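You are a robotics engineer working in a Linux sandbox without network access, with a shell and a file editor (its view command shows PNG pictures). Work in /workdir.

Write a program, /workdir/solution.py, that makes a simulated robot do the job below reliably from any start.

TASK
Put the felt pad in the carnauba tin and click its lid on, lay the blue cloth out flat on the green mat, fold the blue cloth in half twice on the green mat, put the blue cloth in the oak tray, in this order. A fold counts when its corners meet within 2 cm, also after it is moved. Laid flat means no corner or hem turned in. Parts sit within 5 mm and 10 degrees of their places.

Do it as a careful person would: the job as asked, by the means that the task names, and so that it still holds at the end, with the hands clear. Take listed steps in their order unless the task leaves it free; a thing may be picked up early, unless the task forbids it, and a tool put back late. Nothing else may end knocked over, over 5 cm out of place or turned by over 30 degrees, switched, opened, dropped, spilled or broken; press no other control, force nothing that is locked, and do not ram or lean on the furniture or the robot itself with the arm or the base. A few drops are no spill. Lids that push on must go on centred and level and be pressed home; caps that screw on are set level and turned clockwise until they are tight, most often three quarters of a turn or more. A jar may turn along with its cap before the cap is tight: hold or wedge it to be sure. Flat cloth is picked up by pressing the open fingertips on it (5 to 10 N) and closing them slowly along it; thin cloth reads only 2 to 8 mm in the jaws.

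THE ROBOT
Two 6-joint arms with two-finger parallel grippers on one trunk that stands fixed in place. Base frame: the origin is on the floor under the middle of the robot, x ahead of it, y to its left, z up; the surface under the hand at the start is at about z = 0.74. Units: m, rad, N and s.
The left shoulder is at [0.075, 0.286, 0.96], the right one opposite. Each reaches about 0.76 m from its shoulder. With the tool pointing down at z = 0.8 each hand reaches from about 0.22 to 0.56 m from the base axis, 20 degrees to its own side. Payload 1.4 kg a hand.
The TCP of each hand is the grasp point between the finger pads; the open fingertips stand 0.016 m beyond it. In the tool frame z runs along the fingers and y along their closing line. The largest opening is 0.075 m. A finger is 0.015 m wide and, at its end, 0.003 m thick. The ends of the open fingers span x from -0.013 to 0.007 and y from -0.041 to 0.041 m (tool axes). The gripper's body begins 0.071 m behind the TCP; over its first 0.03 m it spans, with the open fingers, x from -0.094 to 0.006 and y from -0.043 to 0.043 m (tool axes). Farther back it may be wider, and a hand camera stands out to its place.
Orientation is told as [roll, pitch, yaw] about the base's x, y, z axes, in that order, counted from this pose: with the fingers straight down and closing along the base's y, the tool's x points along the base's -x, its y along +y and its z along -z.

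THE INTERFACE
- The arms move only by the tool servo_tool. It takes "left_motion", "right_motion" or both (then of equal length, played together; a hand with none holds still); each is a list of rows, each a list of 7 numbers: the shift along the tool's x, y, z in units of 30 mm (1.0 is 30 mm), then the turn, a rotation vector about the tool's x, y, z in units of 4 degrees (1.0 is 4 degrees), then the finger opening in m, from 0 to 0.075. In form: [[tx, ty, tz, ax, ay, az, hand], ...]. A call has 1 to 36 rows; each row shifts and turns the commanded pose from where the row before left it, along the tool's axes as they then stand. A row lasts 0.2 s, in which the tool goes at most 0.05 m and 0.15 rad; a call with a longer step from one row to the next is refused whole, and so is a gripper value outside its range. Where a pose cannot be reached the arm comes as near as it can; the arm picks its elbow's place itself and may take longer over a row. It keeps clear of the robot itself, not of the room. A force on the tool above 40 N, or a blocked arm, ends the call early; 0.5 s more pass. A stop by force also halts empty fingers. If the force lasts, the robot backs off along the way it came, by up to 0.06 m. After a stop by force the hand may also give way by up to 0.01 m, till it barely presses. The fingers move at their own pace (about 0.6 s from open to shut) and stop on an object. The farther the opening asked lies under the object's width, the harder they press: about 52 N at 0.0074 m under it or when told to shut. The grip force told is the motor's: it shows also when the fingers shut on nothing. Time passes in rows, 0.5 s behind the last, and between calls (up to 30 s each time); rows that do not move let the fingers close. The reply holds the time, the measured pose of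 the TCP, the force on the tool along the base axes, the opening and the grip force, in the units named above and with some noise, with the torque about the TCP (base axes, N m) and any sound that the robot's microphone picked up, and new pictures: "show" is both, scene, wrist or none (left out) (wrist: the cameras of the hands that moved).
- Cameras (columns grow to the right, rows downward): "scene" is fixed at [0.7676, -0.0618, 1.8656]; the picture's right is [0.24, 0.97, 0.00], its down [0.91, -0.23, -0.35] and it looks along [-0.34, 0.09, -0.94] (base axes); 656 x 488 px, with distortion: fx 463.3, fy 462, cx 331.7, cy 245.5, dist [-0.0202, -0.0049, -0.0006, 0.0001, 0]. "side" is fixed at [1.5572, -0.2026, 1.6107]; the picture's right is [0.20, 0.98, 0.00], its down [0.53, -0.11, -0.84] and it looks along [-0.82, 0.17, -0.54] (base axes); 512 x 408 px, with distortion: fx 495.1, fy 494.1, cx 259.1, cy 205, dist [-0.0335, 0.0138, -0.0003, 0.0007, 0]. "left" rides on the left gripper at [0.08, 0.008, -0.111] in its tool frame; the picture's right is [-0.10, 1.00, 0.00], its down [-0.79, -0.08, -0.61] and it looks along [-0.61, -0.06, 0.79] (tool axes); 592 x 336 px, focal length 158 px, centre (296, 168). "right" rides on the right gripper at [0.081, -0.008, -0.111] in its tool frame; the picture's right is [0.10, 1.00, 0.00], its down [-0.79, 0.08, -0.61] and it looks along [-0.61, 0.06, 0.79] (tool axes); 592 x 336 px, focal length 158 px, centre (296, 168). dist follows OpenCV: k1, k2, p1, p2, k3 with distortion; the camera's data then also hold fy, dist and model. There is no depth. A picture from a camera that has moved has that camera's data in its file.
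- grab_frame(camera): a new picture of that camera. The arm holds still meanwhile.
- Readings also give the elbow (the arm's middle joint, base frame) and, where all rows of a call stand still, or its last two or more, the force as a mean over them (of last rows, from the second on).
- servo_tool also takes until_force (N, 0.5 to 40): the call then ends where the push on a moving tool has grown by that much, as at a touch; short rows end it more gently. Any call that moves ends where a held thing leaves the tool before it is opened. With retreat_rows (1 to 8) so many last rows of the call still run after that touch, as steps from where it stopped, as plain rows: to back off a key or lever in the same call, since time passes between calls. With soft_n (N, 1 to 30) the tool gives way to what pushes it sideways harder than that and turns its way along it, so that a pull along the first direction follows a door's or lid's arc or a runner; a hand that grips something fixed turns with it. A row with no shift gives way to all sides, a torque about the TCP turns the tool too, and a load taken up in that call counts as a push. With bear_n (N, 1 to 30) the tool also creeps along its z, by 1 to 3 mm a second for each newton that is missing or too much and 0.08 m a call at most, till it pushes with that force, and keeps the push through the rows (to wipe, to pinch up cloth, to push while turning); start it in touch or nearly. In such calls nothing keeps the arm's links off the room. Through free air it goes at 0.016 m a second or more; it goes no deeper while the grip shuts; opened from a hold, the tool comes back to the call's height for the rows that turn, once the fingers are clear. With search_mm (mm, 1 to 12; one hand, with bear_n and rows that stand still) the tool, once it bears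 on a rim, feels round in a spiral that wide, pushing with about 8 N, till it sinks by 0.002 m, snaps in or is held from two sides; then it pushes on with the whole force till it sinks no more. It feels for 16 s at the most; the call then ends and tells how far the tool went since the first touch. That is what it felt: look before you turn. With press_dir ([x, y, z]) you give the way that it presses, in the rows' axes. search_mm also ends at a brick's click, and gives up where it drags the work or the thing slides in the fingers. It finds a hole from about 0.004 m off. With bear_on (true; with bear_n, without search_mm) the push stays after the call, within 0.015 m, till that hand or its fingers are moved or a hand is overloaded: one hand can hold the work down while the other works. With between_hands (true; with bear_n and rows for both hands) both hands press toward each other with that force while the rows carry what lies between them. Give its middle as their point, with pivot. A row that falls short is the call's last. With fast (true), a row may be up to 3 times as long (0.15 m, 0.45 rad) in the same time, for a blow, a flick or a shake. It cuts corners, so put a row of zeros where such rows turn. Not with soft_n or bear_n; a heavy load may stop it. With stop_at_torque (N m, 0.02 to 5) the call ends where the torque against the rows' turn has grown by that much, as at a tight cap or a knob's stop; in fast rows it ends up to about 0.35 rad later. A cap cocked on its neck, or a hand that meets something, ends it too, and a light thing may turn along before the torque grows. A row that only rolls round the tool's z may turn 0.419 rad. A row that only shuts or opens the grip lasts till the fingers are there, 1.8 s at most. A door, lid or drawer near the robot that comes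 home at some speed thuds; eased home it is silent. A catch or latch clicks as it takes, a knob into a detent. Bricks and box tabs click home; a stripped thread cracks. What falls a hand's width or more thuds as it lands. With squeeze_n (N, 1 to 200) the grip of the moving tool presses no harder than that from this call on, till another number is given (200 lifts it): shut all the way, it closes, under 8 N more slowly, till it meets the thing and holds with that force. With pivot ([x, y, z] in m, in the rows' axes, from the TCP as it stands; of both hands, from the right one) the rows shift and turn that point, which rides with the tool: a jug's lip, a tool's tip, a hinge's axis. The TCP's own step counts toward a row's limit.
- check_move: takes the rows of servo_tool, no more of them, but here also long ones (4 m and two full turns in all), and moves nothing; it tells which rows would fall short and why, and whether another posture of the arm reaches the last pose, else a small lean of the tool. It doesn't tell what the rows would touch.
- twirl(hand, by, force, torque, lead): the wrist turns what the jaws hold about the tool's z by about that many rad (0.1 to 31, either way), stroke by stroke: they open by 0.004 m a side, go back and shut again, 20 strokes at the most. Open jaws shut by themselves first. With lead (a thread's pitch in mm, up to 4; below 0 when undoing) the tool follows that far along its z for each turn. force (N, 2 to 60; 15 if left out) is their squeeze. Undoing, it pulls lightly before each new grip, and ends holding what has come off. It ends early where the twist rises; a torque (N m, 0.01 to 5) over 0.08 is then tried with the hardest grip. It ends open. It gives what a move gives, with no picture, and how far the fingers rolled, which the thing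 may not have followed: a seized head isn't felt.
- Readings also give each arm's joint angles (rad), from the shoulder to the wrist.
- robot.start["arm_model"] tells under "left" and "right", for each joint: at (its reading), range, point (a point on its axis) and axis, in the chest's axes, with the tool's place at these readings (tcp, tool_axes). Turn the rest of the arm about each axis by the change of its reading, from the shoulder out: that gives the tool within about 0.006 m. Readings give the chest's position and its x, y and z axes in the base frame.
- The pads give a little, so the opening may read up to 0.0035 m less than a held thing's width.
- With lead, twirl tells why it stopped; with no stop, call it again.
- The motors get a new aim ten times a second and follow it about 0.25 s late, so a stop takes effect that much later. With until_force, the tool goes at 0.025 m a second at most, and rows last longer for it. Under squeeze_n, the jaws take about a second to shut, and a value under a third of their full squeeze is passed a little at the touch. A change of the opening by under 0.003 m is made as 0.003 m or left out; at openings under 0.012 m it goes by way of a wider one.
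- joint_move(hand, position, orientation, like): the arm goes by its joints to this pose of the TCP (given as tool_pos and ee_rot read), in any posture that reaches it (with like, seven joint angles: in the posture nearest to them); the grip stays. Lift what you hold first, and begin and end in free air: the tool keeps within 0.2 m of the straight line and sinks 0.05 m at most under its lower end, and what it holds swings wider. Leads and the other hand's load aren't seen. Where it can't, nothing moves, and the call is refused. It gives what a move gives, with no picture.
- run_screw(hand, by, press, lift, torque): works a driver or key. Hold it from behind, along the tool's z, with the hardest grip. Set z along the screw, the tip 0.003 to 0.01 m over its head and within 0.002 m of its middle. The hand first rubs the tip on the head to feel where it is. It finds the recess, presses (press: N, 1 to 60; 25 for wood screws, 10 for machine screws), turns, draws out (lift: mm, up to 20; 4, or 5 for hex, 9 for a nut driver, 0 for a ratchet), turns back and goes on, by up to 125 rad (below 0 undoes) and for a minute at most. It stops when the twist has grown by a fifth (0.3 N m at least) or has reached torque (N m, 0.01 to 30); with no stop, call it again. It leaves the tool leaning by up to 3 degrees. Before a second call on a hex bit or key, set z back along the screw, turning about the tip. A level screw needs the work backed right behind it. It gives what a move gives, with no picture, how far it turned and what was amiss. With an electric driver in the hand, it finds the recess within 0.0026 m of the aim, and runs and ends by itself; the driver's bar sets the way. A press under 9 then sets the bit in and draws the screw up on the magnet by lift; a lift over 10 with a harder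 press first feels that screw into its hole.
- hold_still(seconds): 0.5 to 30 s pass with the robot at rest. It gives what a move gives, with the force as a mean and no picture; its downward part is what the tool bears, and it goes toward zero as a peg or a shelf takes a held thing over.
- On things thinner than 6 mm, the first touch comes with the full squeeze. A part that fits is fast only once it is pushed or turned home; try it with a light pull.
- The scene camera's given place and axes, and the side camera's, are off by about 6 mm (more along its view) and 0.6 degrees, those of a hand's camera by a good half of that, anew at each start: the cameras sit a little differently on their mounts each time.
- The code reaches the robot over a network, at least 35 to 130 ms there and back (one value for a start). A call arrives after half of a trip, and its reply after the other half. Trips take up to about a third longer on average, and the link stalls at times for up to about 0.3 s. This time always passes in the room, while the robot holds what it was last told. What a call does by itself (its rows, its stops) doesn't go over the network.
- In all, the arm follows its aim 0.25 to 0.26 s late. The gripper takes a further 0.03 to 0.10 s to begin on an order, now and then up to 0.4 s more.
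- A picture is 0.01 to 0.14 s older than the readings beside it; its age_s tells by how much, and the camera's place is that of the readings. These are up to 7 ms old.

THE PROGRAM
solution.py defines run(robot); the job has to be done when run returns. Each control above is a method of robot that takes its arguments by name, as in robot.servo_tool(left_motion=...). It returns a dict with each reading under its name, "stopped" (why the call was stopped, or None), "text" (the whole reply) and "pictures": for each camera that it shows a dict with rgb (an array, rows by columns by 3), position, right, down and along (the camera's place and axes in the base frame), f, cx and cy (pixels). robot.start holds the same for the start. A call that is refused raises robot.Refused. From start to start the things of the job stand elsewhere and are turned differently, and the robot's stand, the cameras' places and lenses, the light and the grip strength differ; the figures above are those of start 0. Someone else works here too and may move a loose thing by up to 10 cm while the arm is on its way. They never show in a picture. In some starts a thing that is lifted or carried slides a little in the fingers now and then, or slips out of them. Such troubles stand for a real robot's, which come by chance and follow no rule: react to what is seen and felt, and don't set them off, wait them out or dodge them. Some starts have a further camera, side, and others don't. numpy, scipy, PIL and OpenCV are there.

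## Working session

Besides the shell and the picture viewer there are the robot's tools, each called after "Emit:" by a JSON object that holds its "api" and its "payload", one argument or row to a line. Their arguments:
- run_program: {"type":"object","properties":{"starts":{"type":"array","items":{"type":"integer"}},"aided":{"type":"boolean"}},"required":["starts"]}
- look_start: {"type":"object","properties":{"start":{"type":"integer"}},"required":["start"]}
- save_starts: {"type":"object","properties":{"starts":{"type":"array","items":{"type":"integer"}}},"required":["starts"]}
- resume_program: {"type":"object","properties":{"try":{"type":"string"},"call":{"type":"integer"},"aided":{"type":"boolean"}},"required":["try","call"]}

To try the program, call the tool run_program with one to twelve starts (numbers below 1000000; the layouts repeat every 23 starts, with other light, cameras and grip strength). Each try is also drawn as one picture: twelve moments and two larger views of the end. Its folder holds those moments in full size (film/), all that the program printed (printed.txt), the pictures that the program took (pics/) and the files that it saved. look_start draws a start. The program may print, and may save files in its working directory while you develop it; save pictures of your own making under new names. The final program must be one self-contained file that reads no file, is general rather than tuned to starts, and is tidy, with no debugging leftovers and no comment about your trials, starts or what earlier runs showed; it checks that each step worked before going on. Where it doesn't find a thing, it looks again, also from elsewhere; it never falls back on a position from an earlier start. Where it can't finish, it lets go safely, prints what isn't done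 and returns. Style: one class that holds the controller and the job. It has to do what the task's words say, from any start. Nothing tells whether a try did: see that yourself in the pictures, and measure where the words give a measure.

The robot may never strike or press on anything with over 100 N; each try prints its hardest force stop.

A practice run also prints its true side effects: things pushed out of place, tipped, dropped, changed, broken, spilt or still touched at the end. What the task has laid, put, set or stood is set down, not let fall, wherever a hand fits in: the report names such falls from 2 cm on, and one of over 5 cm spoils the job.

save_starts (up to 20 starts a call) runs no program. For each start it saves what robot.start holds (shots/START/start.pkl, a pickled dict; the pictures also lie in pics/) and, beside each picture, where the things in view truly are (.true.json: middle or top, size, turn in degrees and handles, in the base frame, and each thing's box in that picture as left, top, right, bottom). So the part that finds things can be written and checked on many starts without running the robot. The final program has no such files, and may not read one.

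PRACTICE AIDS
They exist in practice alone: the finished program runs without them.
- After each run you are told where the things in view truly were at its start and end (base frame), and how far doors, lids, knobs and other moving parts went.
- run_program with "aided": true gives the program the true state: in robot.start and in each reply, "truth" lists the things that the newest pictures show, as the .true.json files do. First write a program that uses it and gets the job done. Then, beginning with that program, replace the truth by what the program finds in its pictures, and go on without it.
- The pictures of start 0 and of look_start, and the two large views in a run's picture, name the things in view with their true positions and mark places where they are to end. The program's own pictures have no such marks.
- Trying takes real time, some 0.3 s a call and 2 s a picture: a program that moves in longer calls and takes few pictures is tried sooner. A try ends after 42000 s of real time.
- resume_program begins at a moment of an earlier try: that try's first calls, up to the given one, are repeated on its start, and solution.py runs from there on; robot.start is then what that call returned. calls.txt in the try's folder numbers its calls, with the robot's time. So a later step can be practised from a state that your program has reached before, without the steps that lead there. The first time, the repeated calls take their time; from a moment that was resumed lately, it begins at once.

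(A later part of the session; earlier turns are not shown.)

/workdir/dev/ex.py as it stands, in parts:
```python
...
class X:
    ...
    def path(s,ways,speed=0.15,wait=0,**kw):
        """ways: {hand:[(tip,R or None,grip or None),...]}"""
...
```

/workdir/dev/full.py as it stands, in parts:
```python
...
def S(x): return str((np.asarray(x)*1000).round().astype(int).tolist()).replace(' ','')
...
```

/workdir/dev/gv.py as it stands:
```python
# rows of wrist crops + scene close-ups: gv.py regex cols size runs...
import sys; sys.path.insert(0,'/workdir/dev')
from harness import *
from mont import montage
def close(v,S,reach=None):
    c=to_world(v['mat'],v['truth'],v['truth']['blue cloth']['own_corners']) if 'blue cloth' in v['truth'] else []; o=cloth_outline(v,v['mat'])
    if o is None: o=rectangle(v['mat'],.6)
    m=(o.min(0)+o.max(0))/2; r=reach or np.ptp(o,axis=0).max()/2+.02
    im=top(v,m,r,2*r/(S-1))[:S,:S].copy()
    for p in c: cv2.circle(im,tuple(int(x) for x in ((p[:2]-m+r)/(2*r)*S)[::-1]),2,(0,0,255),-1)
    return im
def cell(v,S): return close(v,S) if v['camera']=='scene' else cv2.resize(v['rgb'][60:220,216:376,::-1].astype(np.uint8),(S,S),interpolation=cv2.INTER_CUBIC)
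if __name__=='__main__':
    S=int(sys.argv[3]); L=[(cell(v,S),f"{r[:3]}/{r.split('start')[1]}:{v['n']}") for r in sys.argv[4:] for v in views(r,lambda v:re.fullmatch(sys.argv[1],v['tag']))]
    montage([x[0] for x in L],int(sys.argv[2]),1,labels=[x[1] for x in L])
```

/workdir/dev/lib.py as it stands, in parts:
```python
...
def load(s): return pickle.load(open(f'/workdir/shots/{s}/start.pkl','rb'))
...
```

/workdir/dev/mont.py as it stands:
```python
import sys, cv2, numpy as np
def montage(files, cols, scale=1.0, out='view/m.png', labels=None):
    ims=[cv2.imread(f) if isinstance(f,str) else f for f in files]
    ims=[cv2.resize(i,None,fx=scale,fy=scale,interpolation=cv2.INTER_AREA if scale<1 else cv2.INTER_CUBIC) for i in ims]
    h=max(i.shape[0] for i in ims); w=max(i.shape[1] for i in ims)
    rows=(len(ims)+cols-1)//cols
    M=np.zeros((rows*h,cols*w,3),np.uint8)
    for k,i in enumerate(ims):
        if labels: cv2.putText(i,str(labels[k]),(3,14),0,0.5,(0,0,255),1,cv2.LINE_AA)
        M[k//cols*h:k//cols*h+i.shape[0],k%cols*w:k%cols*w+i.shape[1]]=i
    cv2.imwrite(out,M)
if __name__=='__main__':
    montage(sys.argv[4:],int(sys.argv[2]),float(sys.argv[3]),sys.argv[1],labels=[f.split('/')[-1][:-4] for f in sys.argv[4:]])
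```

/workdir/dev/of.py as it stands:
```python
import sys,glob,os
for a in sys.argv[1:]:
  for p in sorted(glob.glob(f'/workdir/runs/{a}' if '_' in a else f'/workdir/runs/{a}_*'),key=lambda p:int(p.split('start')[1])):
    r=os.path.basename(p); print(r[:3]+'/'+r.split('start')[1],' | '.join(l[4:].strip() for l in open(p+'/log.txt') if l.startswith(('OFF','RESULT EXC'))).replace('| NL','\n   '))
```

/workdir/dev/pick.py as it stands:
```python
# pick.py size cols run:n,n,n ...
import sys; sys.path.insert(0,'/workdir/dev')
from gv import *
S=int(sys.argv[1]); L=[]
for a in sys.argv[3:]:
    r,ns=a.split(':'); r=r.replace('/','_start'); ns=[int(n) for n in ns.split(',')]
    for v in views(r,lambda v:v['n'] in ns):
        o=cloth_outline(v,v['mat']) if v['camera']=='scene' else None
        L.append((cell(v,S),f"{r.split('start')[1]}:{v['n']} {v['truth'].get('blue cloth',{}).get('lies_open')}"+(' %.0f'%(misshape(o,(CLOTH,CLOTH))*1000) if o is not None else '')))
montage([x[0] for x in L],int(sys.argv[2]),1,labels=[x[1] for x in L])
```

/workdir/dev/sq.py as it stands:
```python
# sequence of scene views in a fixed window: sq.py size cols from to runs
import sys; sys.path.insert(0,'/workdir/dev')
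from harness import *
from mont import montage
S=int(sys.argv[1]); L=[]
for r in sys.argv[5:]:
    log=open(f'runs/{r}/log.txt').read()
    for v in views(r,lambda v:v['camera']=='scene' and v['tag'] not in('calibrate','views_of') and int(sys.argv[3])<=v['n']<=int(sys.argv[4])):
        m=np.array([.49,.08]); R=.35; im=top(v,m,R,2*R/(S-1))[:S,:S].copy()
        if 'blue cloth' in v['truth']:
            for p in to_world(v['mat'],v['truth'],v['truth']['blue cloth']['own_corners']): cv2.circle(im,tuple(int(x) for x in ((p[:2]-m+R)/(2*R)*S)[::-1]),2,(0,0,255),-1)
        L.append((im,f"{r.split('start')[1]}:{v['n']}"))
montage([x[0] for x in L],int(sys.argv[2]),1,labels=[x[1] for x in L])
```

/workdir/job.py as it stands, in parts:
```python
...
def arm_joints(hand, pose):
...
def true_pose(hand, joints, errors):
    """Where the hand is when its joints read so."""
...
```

```bash
cd /workdir; python3 dev/of.py 068
```

```text
068/0 8 True | a325 | a17[30,4,10,5] | l107 | a325 | a32[87,1,25,86] | a40[53,37,10,52] | a73 | a27[74,53,26,6] | l325 | LT EXC ValueError('max() iterable argument is empty')
068/1 8 False | a37[10,21,26,10] | l9[5,1,2,7] 
    flat t165 #73 0.93 | w 2.9 2.9 | drop [-4,4,279,281] | hem [-87,-107] | laid 26 | f1 #95 [[-4,-10,3],[22,1,2]] | sw #102 [[10,-7,2],[1,18,2]] | (0.022, 0.07) | w 2.2 2.9 | drop [2,3,285,304] | hem [-85,-85] | laid 49 | f2 #126 [[-29,8,0],[2,1,3],[17,-12,6],[9,3,12]] =50 | w1.9 39 | w1.9 224 | in #157 [[22,121,0],[-101,-59,8],[40,-34,10],[40,-27,20]] =218
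068/2 200 True | a325 | a325 | a325 | a62 | a26[68,13,16,21] | l35[44,12,3,19] | a71 | a12[22,10,7,7] | l9[5,5,6,8] 
    flat t566 #264 0.91 | w 2.4 2.0 | drop [7,20,266,272] | hem [-60,-73] | laid 16 | f1 #295 [[-4,-6,6],[10,-19,5]] | sw #302 [[4,-5,7],[16,9,5]] | (0.022, 0.07) | w 1.7 2.8 | drop [-7,3,267,315] | hem [-81,-81] | laid 90 | f2 #330 [[8,0,0],[-32,37,1],[20,-39,10],[4,2,17]] =93
068/3 200 True | a55 | a16[41,34,17,16] | l17[38,35,16,15] | l12[16,5,16,3] | S7[5,7,14,1] 
    flat t271 #141 0.98 | w 2.2 2.4 | drop [-2,3,255,280] | hem [-82,-54] | laid 21 | f1 #170 [[21,6,6],[0,-4,7]] | sw #177 [[0,19,7],[-2,2,15]] | (0.022, 0.07) | w 1.4 2.2 | drop [-11,-2,279,285] | hem [-71,-71] | laid 57 | f2 #205 [[13,1,0],[-37,-14,0],[8,9,10],[16,4,18]] =59 | w2.6 57 | w2.6 261 | in #237 [[87,139,0],[-89,-54,0],[36,-45,2],[-34,-41,11]] =261
068/4 8 True | a325 | a54 | a13[7,13,4,3] | l7[2,4,1,2] 
    flat t264 #129 0.95 | w 3.2 1.7 | drop [-4,3,298,313] | hem [-128,-145] | laid 22 | f1 #154 [[-6,-11,1],[7,4,9]] | sw #161 [[1,-4,2],[1,10,7]] | (0.022, 0.07) | w 17.0 18.9 | drop [-8,132,297,342] | hem [-148,-148] | laid 72 | f2 #191 [[-107,158,0],[36,-48,2],[100,-28,4],[-28,-81,4]] =278
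068/5 8 True | a325 | a14[9,18,7,8] | l6[9,6,3,4] 
    flat t244 #106 0.95 | w 2.5 2.8 | drop [-1,7,276,300] | hem [-73,-120] | laid 30 | f1 #131 [[-8,-10,7],[20,7,3]] | sw #138 [[8,-9,6],[-4,19,2]] | (0.022, 0.07) | w 2.0 2.8 | drop [7,135,267,333] | hem [-72,-72] | laid 85 | f2 #172 [[21,115,0],[-101,-81,3],[89,-118,6],[-9,84,21]] =242
068/6 8 True | a325 | a325 | a325 | a111 | a113 | a91 | a36[52,12,65,6] | a21[30,11,34,5] | l18[4,7,31,5] | LT EXC RuntimeError('the cloth would not lie flat')
068/7 8 False | a116 | a103 | a18[15,10,26,9] | l11[7,12,4,14] | S6[1,12,2,10] 
    flat t309 #138 0.97 | w 2.7 2.3 | drop [-10,-5,260,290] | hem [-72,-96] | laid 27 | f1 #160 [[17,8,5],[19,-5,2]] | sw #167 [[7,-13,1],[4,20,1]] | (0.03, 0.052) | w 1.6 2.7 | drop [-14,2,279,297] | hem [-105,-105] | laid 83 | f2 #194 [[9,34,0],[-30,-39,3],[11,8,9],[10,-3,24]] =83
068/11 200 True | a68 | l9[2,4,14,10] | S8[1,4,14,3] 
    flat t161 #90 0.99 | w 2.5 1.7 | drop [-2,5,260,301] | hem [-39,-131] | laid 23 | f1 #115 [[3,-4,12],[14,-6,4]] | sw #122 [[7,2,14],[0,12,4]] | (0.03, 0.052) | w 1.7 1.3 | drop [-12,2,292,316] | hem [-112,-112] | laid 81 | f2 #150 [[-47,14,0],[8,5,2],[24,-28,3],[14,8,17]] =82
068/12 8 True | a325 | a325 | a35[18,13,22,86] | l36[14,12,20,78] | l37[10,10,20,76] | l37[11,10,20,76] | l38[10,10,19,76] | a325 | a18[34,6,11,14] | LT EXC RuntimeError('the cloth would not lie flat')
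068/16 8 True | a325 | a325 | a325 | a11[12,6,20,10] | a14[5,5,9,13] | l9[4,3,4,15] 
    flat t484 #216 0.92 | w 2.9 2.9 | drop [-10,6,275,285] | hem [-82,-81] | laid 23 | f1 #242 [[8,-6,5],[1,11,12]] | sw #252 [[4,10,6],[-1,5,5]] | (0.022, 0.07) | w 10.2 8.6 | drop [-5,-4,293,311] | hem [-113,-113] | laid 51 | f2 #285 [[-2,8,0],[9,-13,11],[-33,2,13],[27,2,23]] =61
068/21 8 False | a325 | a7[11,2,6,7] | l7[11,2,6,7] 
    flat t201 #97 0.97 | w 2.7 2.6 | drop [-8,3,271,298] | hem [-100,-74] | laid 27 | f1 #119 [[12,-4,2],[-4,6,5]] | sw #126 [[3,9,2],[-6,-1,4]] | (0.022, 0.07) | w 2.9 3.6 | drop [-1,7,297,303] | hem [-94,-94] | laid 34 | f2 #150 [[-6,8,0],[-21,-4,0],[13,-5,9],[13,0,13]] =36 | w2.2 43 | w2.2 223 | in #169 [[122,84,0],[3,-46,8],[-80,-6,8],[-45,-31,20]] =221
```

```bash
cd /workdir; python3 dev/gv.py 'f1|f2' 6 290 068_start1 068_start2 068_start3 068_start4 068_start5 068_start7 068_start11 068_start16 068_start21; cp view/m.png view/m1.png; python3 dev/sq.py 160 11 0 999 068_start0 068_start6 068_start12 068_start2
```

```text
(no output)
```

View /workdir/view/m1.png

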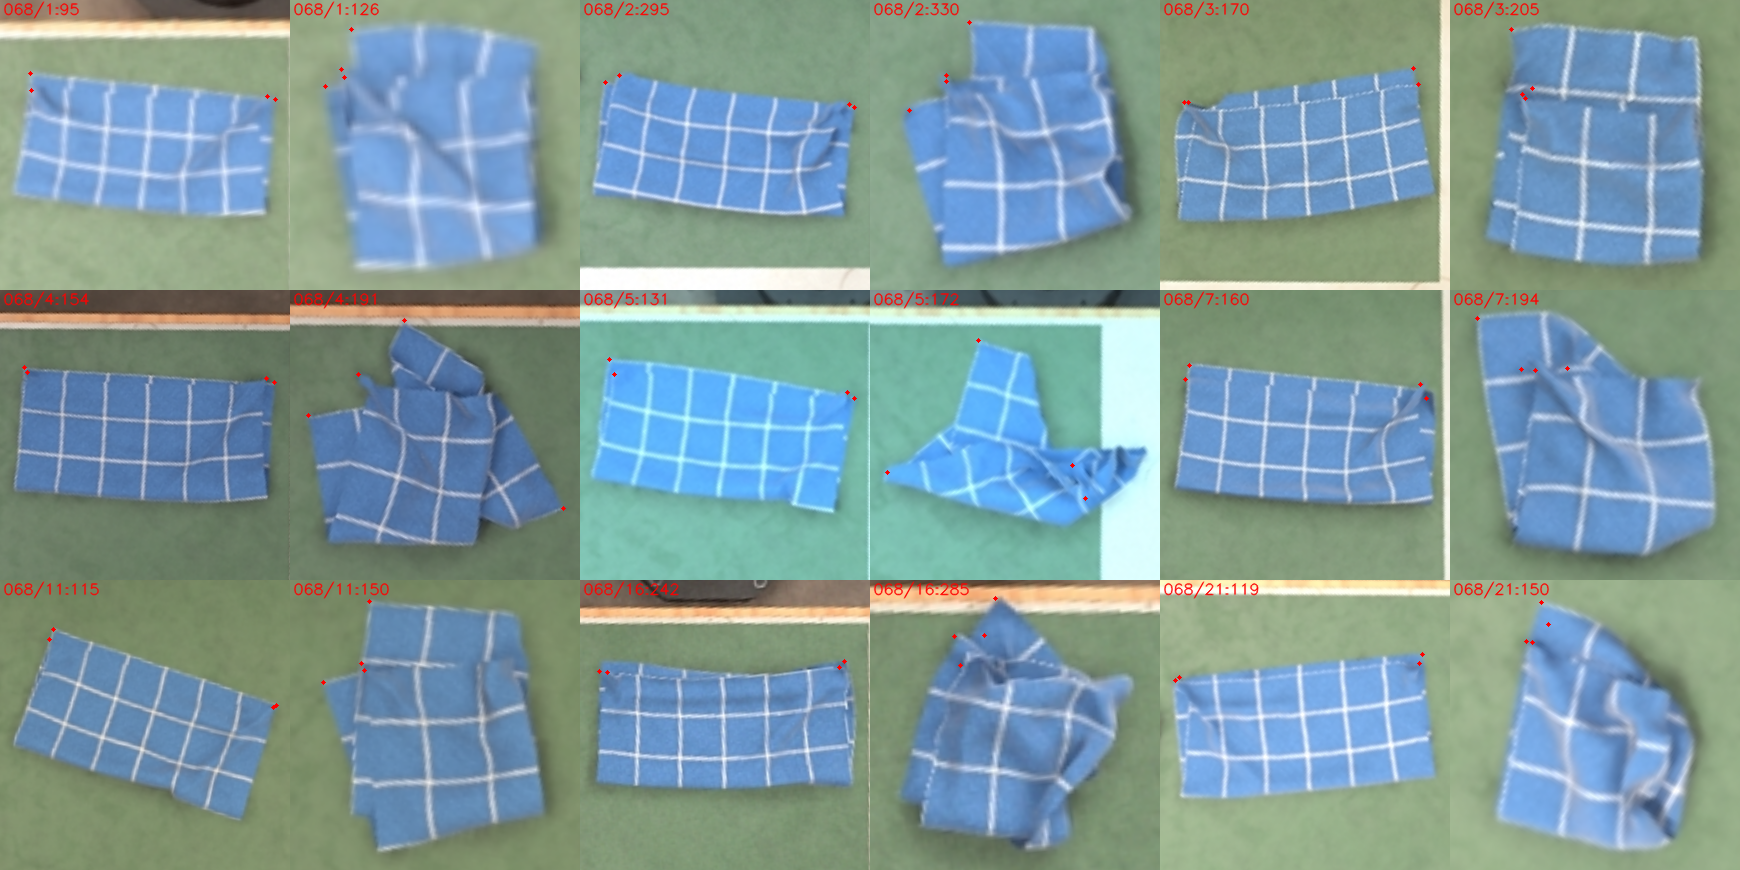

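View /workdir/view/m.png

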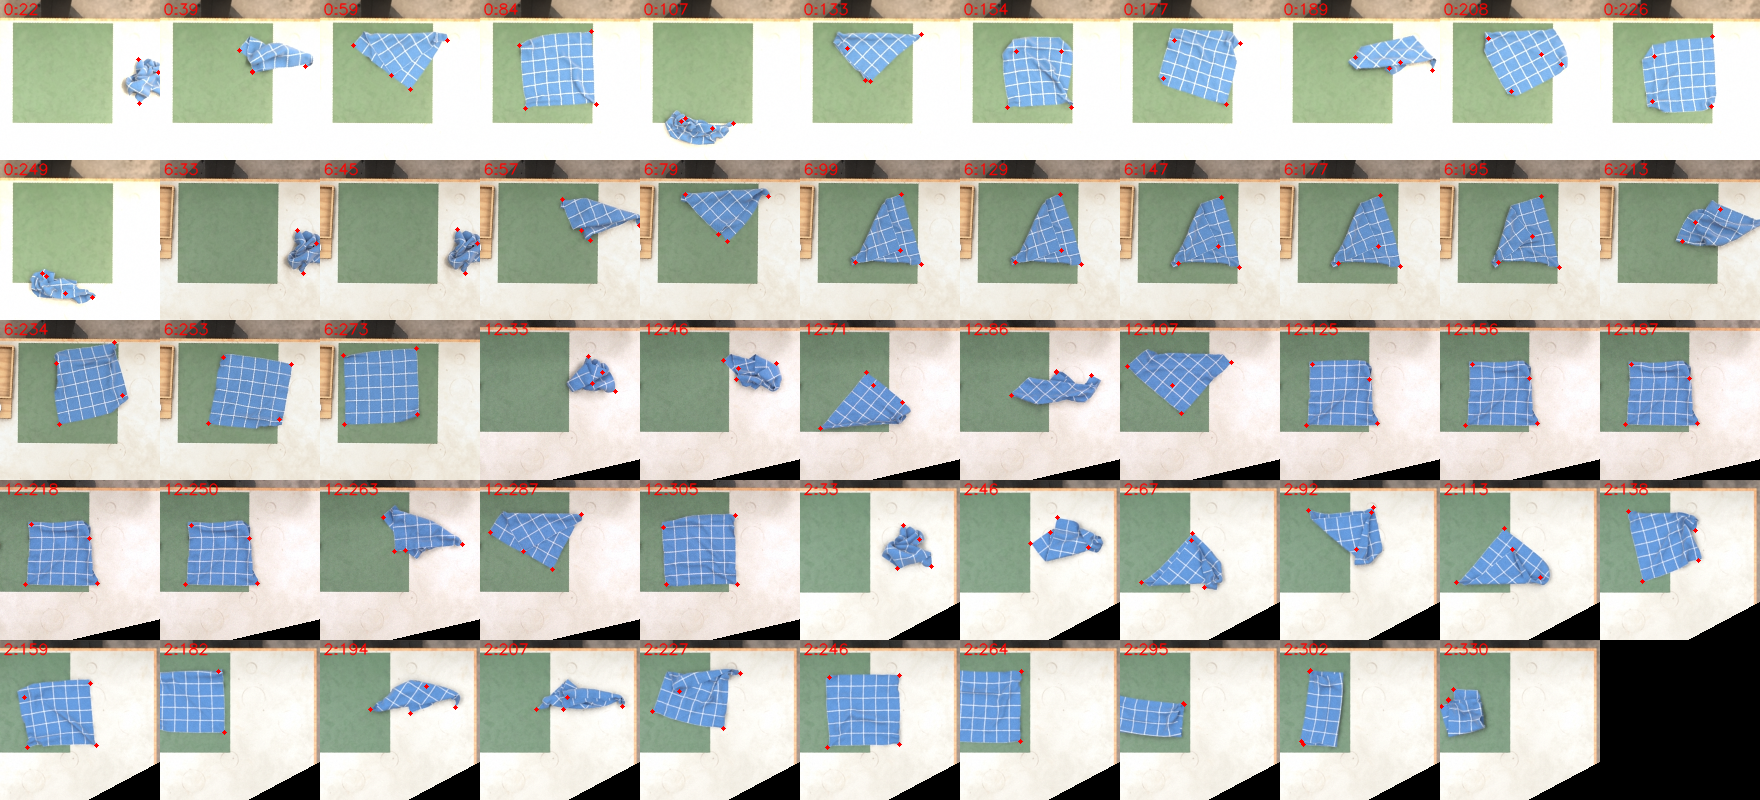

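```bash
cd /workdir; grep -A7 "^#9[5] " runs/068_start0/log.txt | cut -c1-200; echo; grep -A16 "^#13[2] " runs/068_start12/log.txt | grep -v settle | cut -c1-150; echo;  grep -A14 "^#106 " runs/068_start6/log.txt | grep -v settle | cut -c1-150; cat > dev/tl.py <<'E'
import sys,glob; sys.path.insert(0,'/workdir/dev')
from full import *
for r in sorted(glob.glob('runs/%s_*'%sys.argv[1]))[:6]:
    St=pickle.load(open(r+'/states.pkl','rb')); out=[]
    for n in range(30,max(St)-1):
        for h in SIDE:
            if St[n]['reading'][h+'_gripper_width']>.06 and St[n+1]['reading'][h+'_gripper_width']<.02:
                P=[true_pose(h,arm_joints(h,St[k]['read'][h]),St[k]['errors'][h]) for k in(n-1,n,n+1)]
                if P[1][2,3]<.755: out.append('%s %s F%.0f sh%s'%(h[0],S([p[2,1]*.072 for p in P]),St[n]['reading'][h+'_wrist_force'][2],S((P[2][:3,3]-P[1][:3,3])@P[1][:3,1]))+' e'+S((P[1][:3,3]-St[n]['grips'][h][:3,3])@P[1][:3,:2]))
    print(r[5:],' | '.join(out))
E
python3 dev/tl.py 066
```

```text
#95 t218+0.8 aim_here r[ 0.633 -0.074  1.064] F[2 0 1] w2.2 g11 
#96 t222+4.5 sweep l[0.709 0.13  1.07 ] F[-1  1 -1] w2.9 g12 r[ 0.692 -0.105  1.059] F[-1 -1 -1] w2.2 g11  right hand out of reach, approached as far as the arm can: row 18 (row 18: joint 6 at its end
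#97 t223+0.7 aim_here l[0.708 0.129 1.07 ] F[0 1 0] w2.9 g12 
#98 t224+0.9 aim_here r[ 0.691 -0.106  1.058] F[2 0 0] w2.2 g11 
#99 t227+3.6 set_down l[0.726 0.09  0.822] F[-4 -3  7] w3.0 g12 
#100 t231+3.6 set_down r[ 0.678 -0.083  0.758] F[-3 -2  1] w2.2 g11 
#101 t232+1.0 sweep l[0.709 0.126 0.746] F[-2  0  3] w2.9 g10 r[ 0.676 -0.082  0.748] F[-3 -1  4] w2.4 g12 
#102 t234+2.0 sweep l[0.717 0.126 0.759] F[1 0 4] w37.5 g0 r[ 0.687 -0.077  0.761] F[0 1 4] w37.5 g0 

#132 t288+0.9 aim_here r[ 0.566 -0.2    0.827] F[-1  0  0] w47.5 g0  stops so far: 2
#133 t289+1.4 hover l[ 0.371 -0.06   0.825] F[-1  0  0] w61.9 g0 r[ 0.574 -0.177  0.823] F[3 1 0] w61.6 g0  left hand out of reach, approached as far 
#134 t290+0.8 aim_here l[ 0.372 -0.06   0.825] F[0 0 0] w61.9 g0  stops so far: 2
#135 t291+0.9 aim_here r[ 0.574 -0.178  0.822] F[0 0 0] w61.6 g0  stops so far: 2
#136 t292+1.6 set_down l[ 0.373 -0.061  0.758] F[0 0 0] w61.9 g0  stops so far: 2
#137 t294+1.6 set_down r[ 0.576 -0.178  0.758] F[0 0 0] w61.6 g0  stops so far: 2
#138 t295+1.1 sweep l[ 0.37  -0.058  0.744] F[-2  2  2] w61.9 g0 r[ 0.571 -0.179  0.746] F[0 0 4] w61.3 g0  stops so far: 2
#139 t299+3.8 sweep l[ 0.37  -0.057  0.744] F[-1  0  2] w37.8 g0 r[ 0.574 -0.177  0.745] F[-2 -1  2] w39.0 g0  stops so far: 2
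#140 t300+1.1 sweep l[ 0.371 -0.057  0.757] F[-1  2  0] w37.8 g0 r[ 0.571 -0.177  0.756] F[ 4  3 -1] w39.0 g0  stops so far: 2
#141 t301+0.8 sweep l[ 0.37  -0.058  0.757] F[0 0 1] w37.8 g0 r[ 0.571 -0.178  0.757] F[1 0 0] w39.0 g0  stops so far: 2
#142 t302+1.2 sweep l[ 0.372 -0.057  0.797] F[ 0  0 -1] w37.8 g0 r[ 0.559 -0.165  0.799] F[1 0 0] w39.0 g0  left hand out of reach, approached as far 
#143 t303+0.9 aim_here l[ 0.371 -0.058  0.797] F[-1  0  0] w37.8 g0  stops so far: 2
#144 t304+0.8 aim_here r[ 0.559 -0.166  0.799] F[0 0 0] w39.0 g0  stops so far: 2
#145 t305+1.1 park l[ 0.37  -0.056  0.824] F[0 0 0] w74.5 g0 r[ 0.557 -0.166  0.843] F[-3 -2  0] w75.0 g0  left hand out of reach, approached as far a
#146 t306+0.9 aim_here l[ 0.37  -0.057  0.824] F[1 0 0] w74.5 g0  stops so far: 2
#147 t306+0.8 aim_here r[ 0.556 -0.165  0.843] F[0 1 0] w75.0 g0  stops so far: 2
#148 t307+1.0 park l[ 0.302 -0.017  0.822] F[ 2 -1  0] w74.5 g0  stops so far: 2

#106 t217+0.8 aim_here r[0.327 0.127 0.83 ] F[0 0 0] w47.9 g0  stops so far: 1
#107 t218+1.2 hover l[0.565 0.271 0.829] F[-1  0  0] w62.1 g0 r[0.327 0.127 0.83 ] F[0 1 0] w62.1 g0 stopped in row 2 (left hand): the arm was blocked
#108 t219+0.8 aim_here l[0.565 0.271 0.829] F[ 1 -1  0] w62.1 g0  stops so far: 2
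#109 t220+0.8 aim_here r[0.327 0.127 0.83 ] F[0 0 0] w62.1 g0  stops so far: 2
#110 t221+1.2 set_down l[0.566 0.27  0.814] F[-3  0  0] w62.1 g0  left hand out of reach, approached as far as the arm can: row 3 (row 3: the arm woul
#111 t222+0.8 aim_here l[0.566 0.27  0.814] F[1 0 1] w62.1 g0  stops so far: 2
#112 t223+1.6 set_down r[0.328 0.129 0.755] F[1 0 0] w62.1 g0  stops so far: 2
#113 t224+1.0 sweep l[0.565 0.272 0.743] F[3 0 0] w62.1 g0 r[0.326 0.127 0.745] F[0 0 3] w61.9 g0  stops so far: 2
#114 t233+8.3 sweep l[0.566 0.269 0.743] F[-1 -1  1] w37.1 g0 r[0.328 0.131 0.744] F[ 0 -1  2] w36.9 g0  stops so far: 2
#115 t234+1.0 sweep l[0.564 0.27  0.759] F[ 3  0 -1] w37.1 g0 r[0.325 0.123 0.754] F[-1  0 -1] w36.9 g0  stops so far: 2
#116 t234+0.8 sweep l[0.563 0.27  0.759] F[1 1 0] w37.1 g0 r[0.325 0.125 0.755] F[ 0  1 -1] w36.9 g0  stops so far: 2
#117 t236+1.2 sweep l[0.559 0.266 0.806] F[-1  1  0] w37.1 g0 r[0.315 0.129 0.803] F[-1  0 -1] w36.9 g0  stops so far: 2
#118 t236+0.8 park l[0.559 0.265 0.845] F[ 1 -1  1] w75.0 g0 r[0.316 0.13  0.82 ] F[1 2 0] w75.0 g0  right hand out of reach, approached as far as the
#119 t237+0.8 aim_here l[0.56  0.265 0.845] F[ 1  0 -1] w75.0 g0  stops so far: 2
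#120 t238+0.8 aim_here r[0.316 0.13  0.82 ] F[0 0 1] w75.0 g0  stops so far: 2
066_start0 l [1,0,0] F7 sh0 e[0,2] | r [0,0,0] F5 sh1 e[0,0] | l [0,0,0] F6 sh2 e[0,1] | r [-1,0,0] F4 sh0 e[0,1] | r [0,-1,-3] F7 sh-8 e[-1,-1] | l [0,0,0] F3 sh3 e[-2,2]
066_start1 l [0,0,0] F7 sh0 e[-1,1] | r [0,0,-1] F8 sh-2 e[0,0] | l [0,0,1] F6 sh3 e[-3,2] | r [0,0,-1] F9 sh-2 e[-4,-1] | l [1,0,0] F4 sh0 e[0,0] | r [0,0,-1] F8 sh-3 e[-1,2] | r [0,0,0] F10 sh-1 e[-4,1] | l [0,0,1] F0 sh1 e[-5,2]
066_start11 l [0,0,0] F6 sh1 e[-1,0] | r [-1,0,0] F5 sh0 e[-1,-1] | l [0,0,1] F4 sh4 e[-4,1] | r [0,0,-1] F8 sh-2 e[-3,-2] | l [0,0,1] F5 sh3 e[-1,-1] | r [-1,0,0] F6 sh-2 e[-1,0]
066_start12 l [1,1,1] F5 sh-2 e[-1,0] | r [0,0,0] F5 sh0 e[-1,0] | l [0,0,0] F5 sh0 e[-2,0] | r [0,0,0] F7 sh0 e[-3,1] | r [0,0,-1] F8 sh-1 e[-4,1] | l [0,1,0] F0 sh-1 e[-6,1]
066_start16 
066_start2 l [1,0,0] F4 sh1 e[-2,-1] | r [0,0,0] F5 sh-1 e[0,-2] | l [0,0,0] F8 sh-1 e[-4,1] | r [0,0,-1] F6 sh-2 e[-3,-2] | l [0,0,0] F5 sh-1 e[-3,-2] | r [0,0,0] F6 sh-2 e[0,-1] | r [0,0,1] F7 sh3 e[-2,-2] | l [1,1,1] F0 sh-2 e[-7,0]
```

```bash
cd /workdir; grep -h "^#93 \|^#96 " runs/068_start0/log.txt | cut -c170-330; python3 dev/pick.py 420 4 068/0:133,154,177,226 068/6:234,253,273 068/2:182
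```

```text
 (row 25: joint 6 at its end (1 is at the shoulder); short by 0.003 m and 0.14 rad)
 18 (row 18: joint 6 at its end (1 is at the shoulder); short by 0.003 m and 0.157 rad)
```

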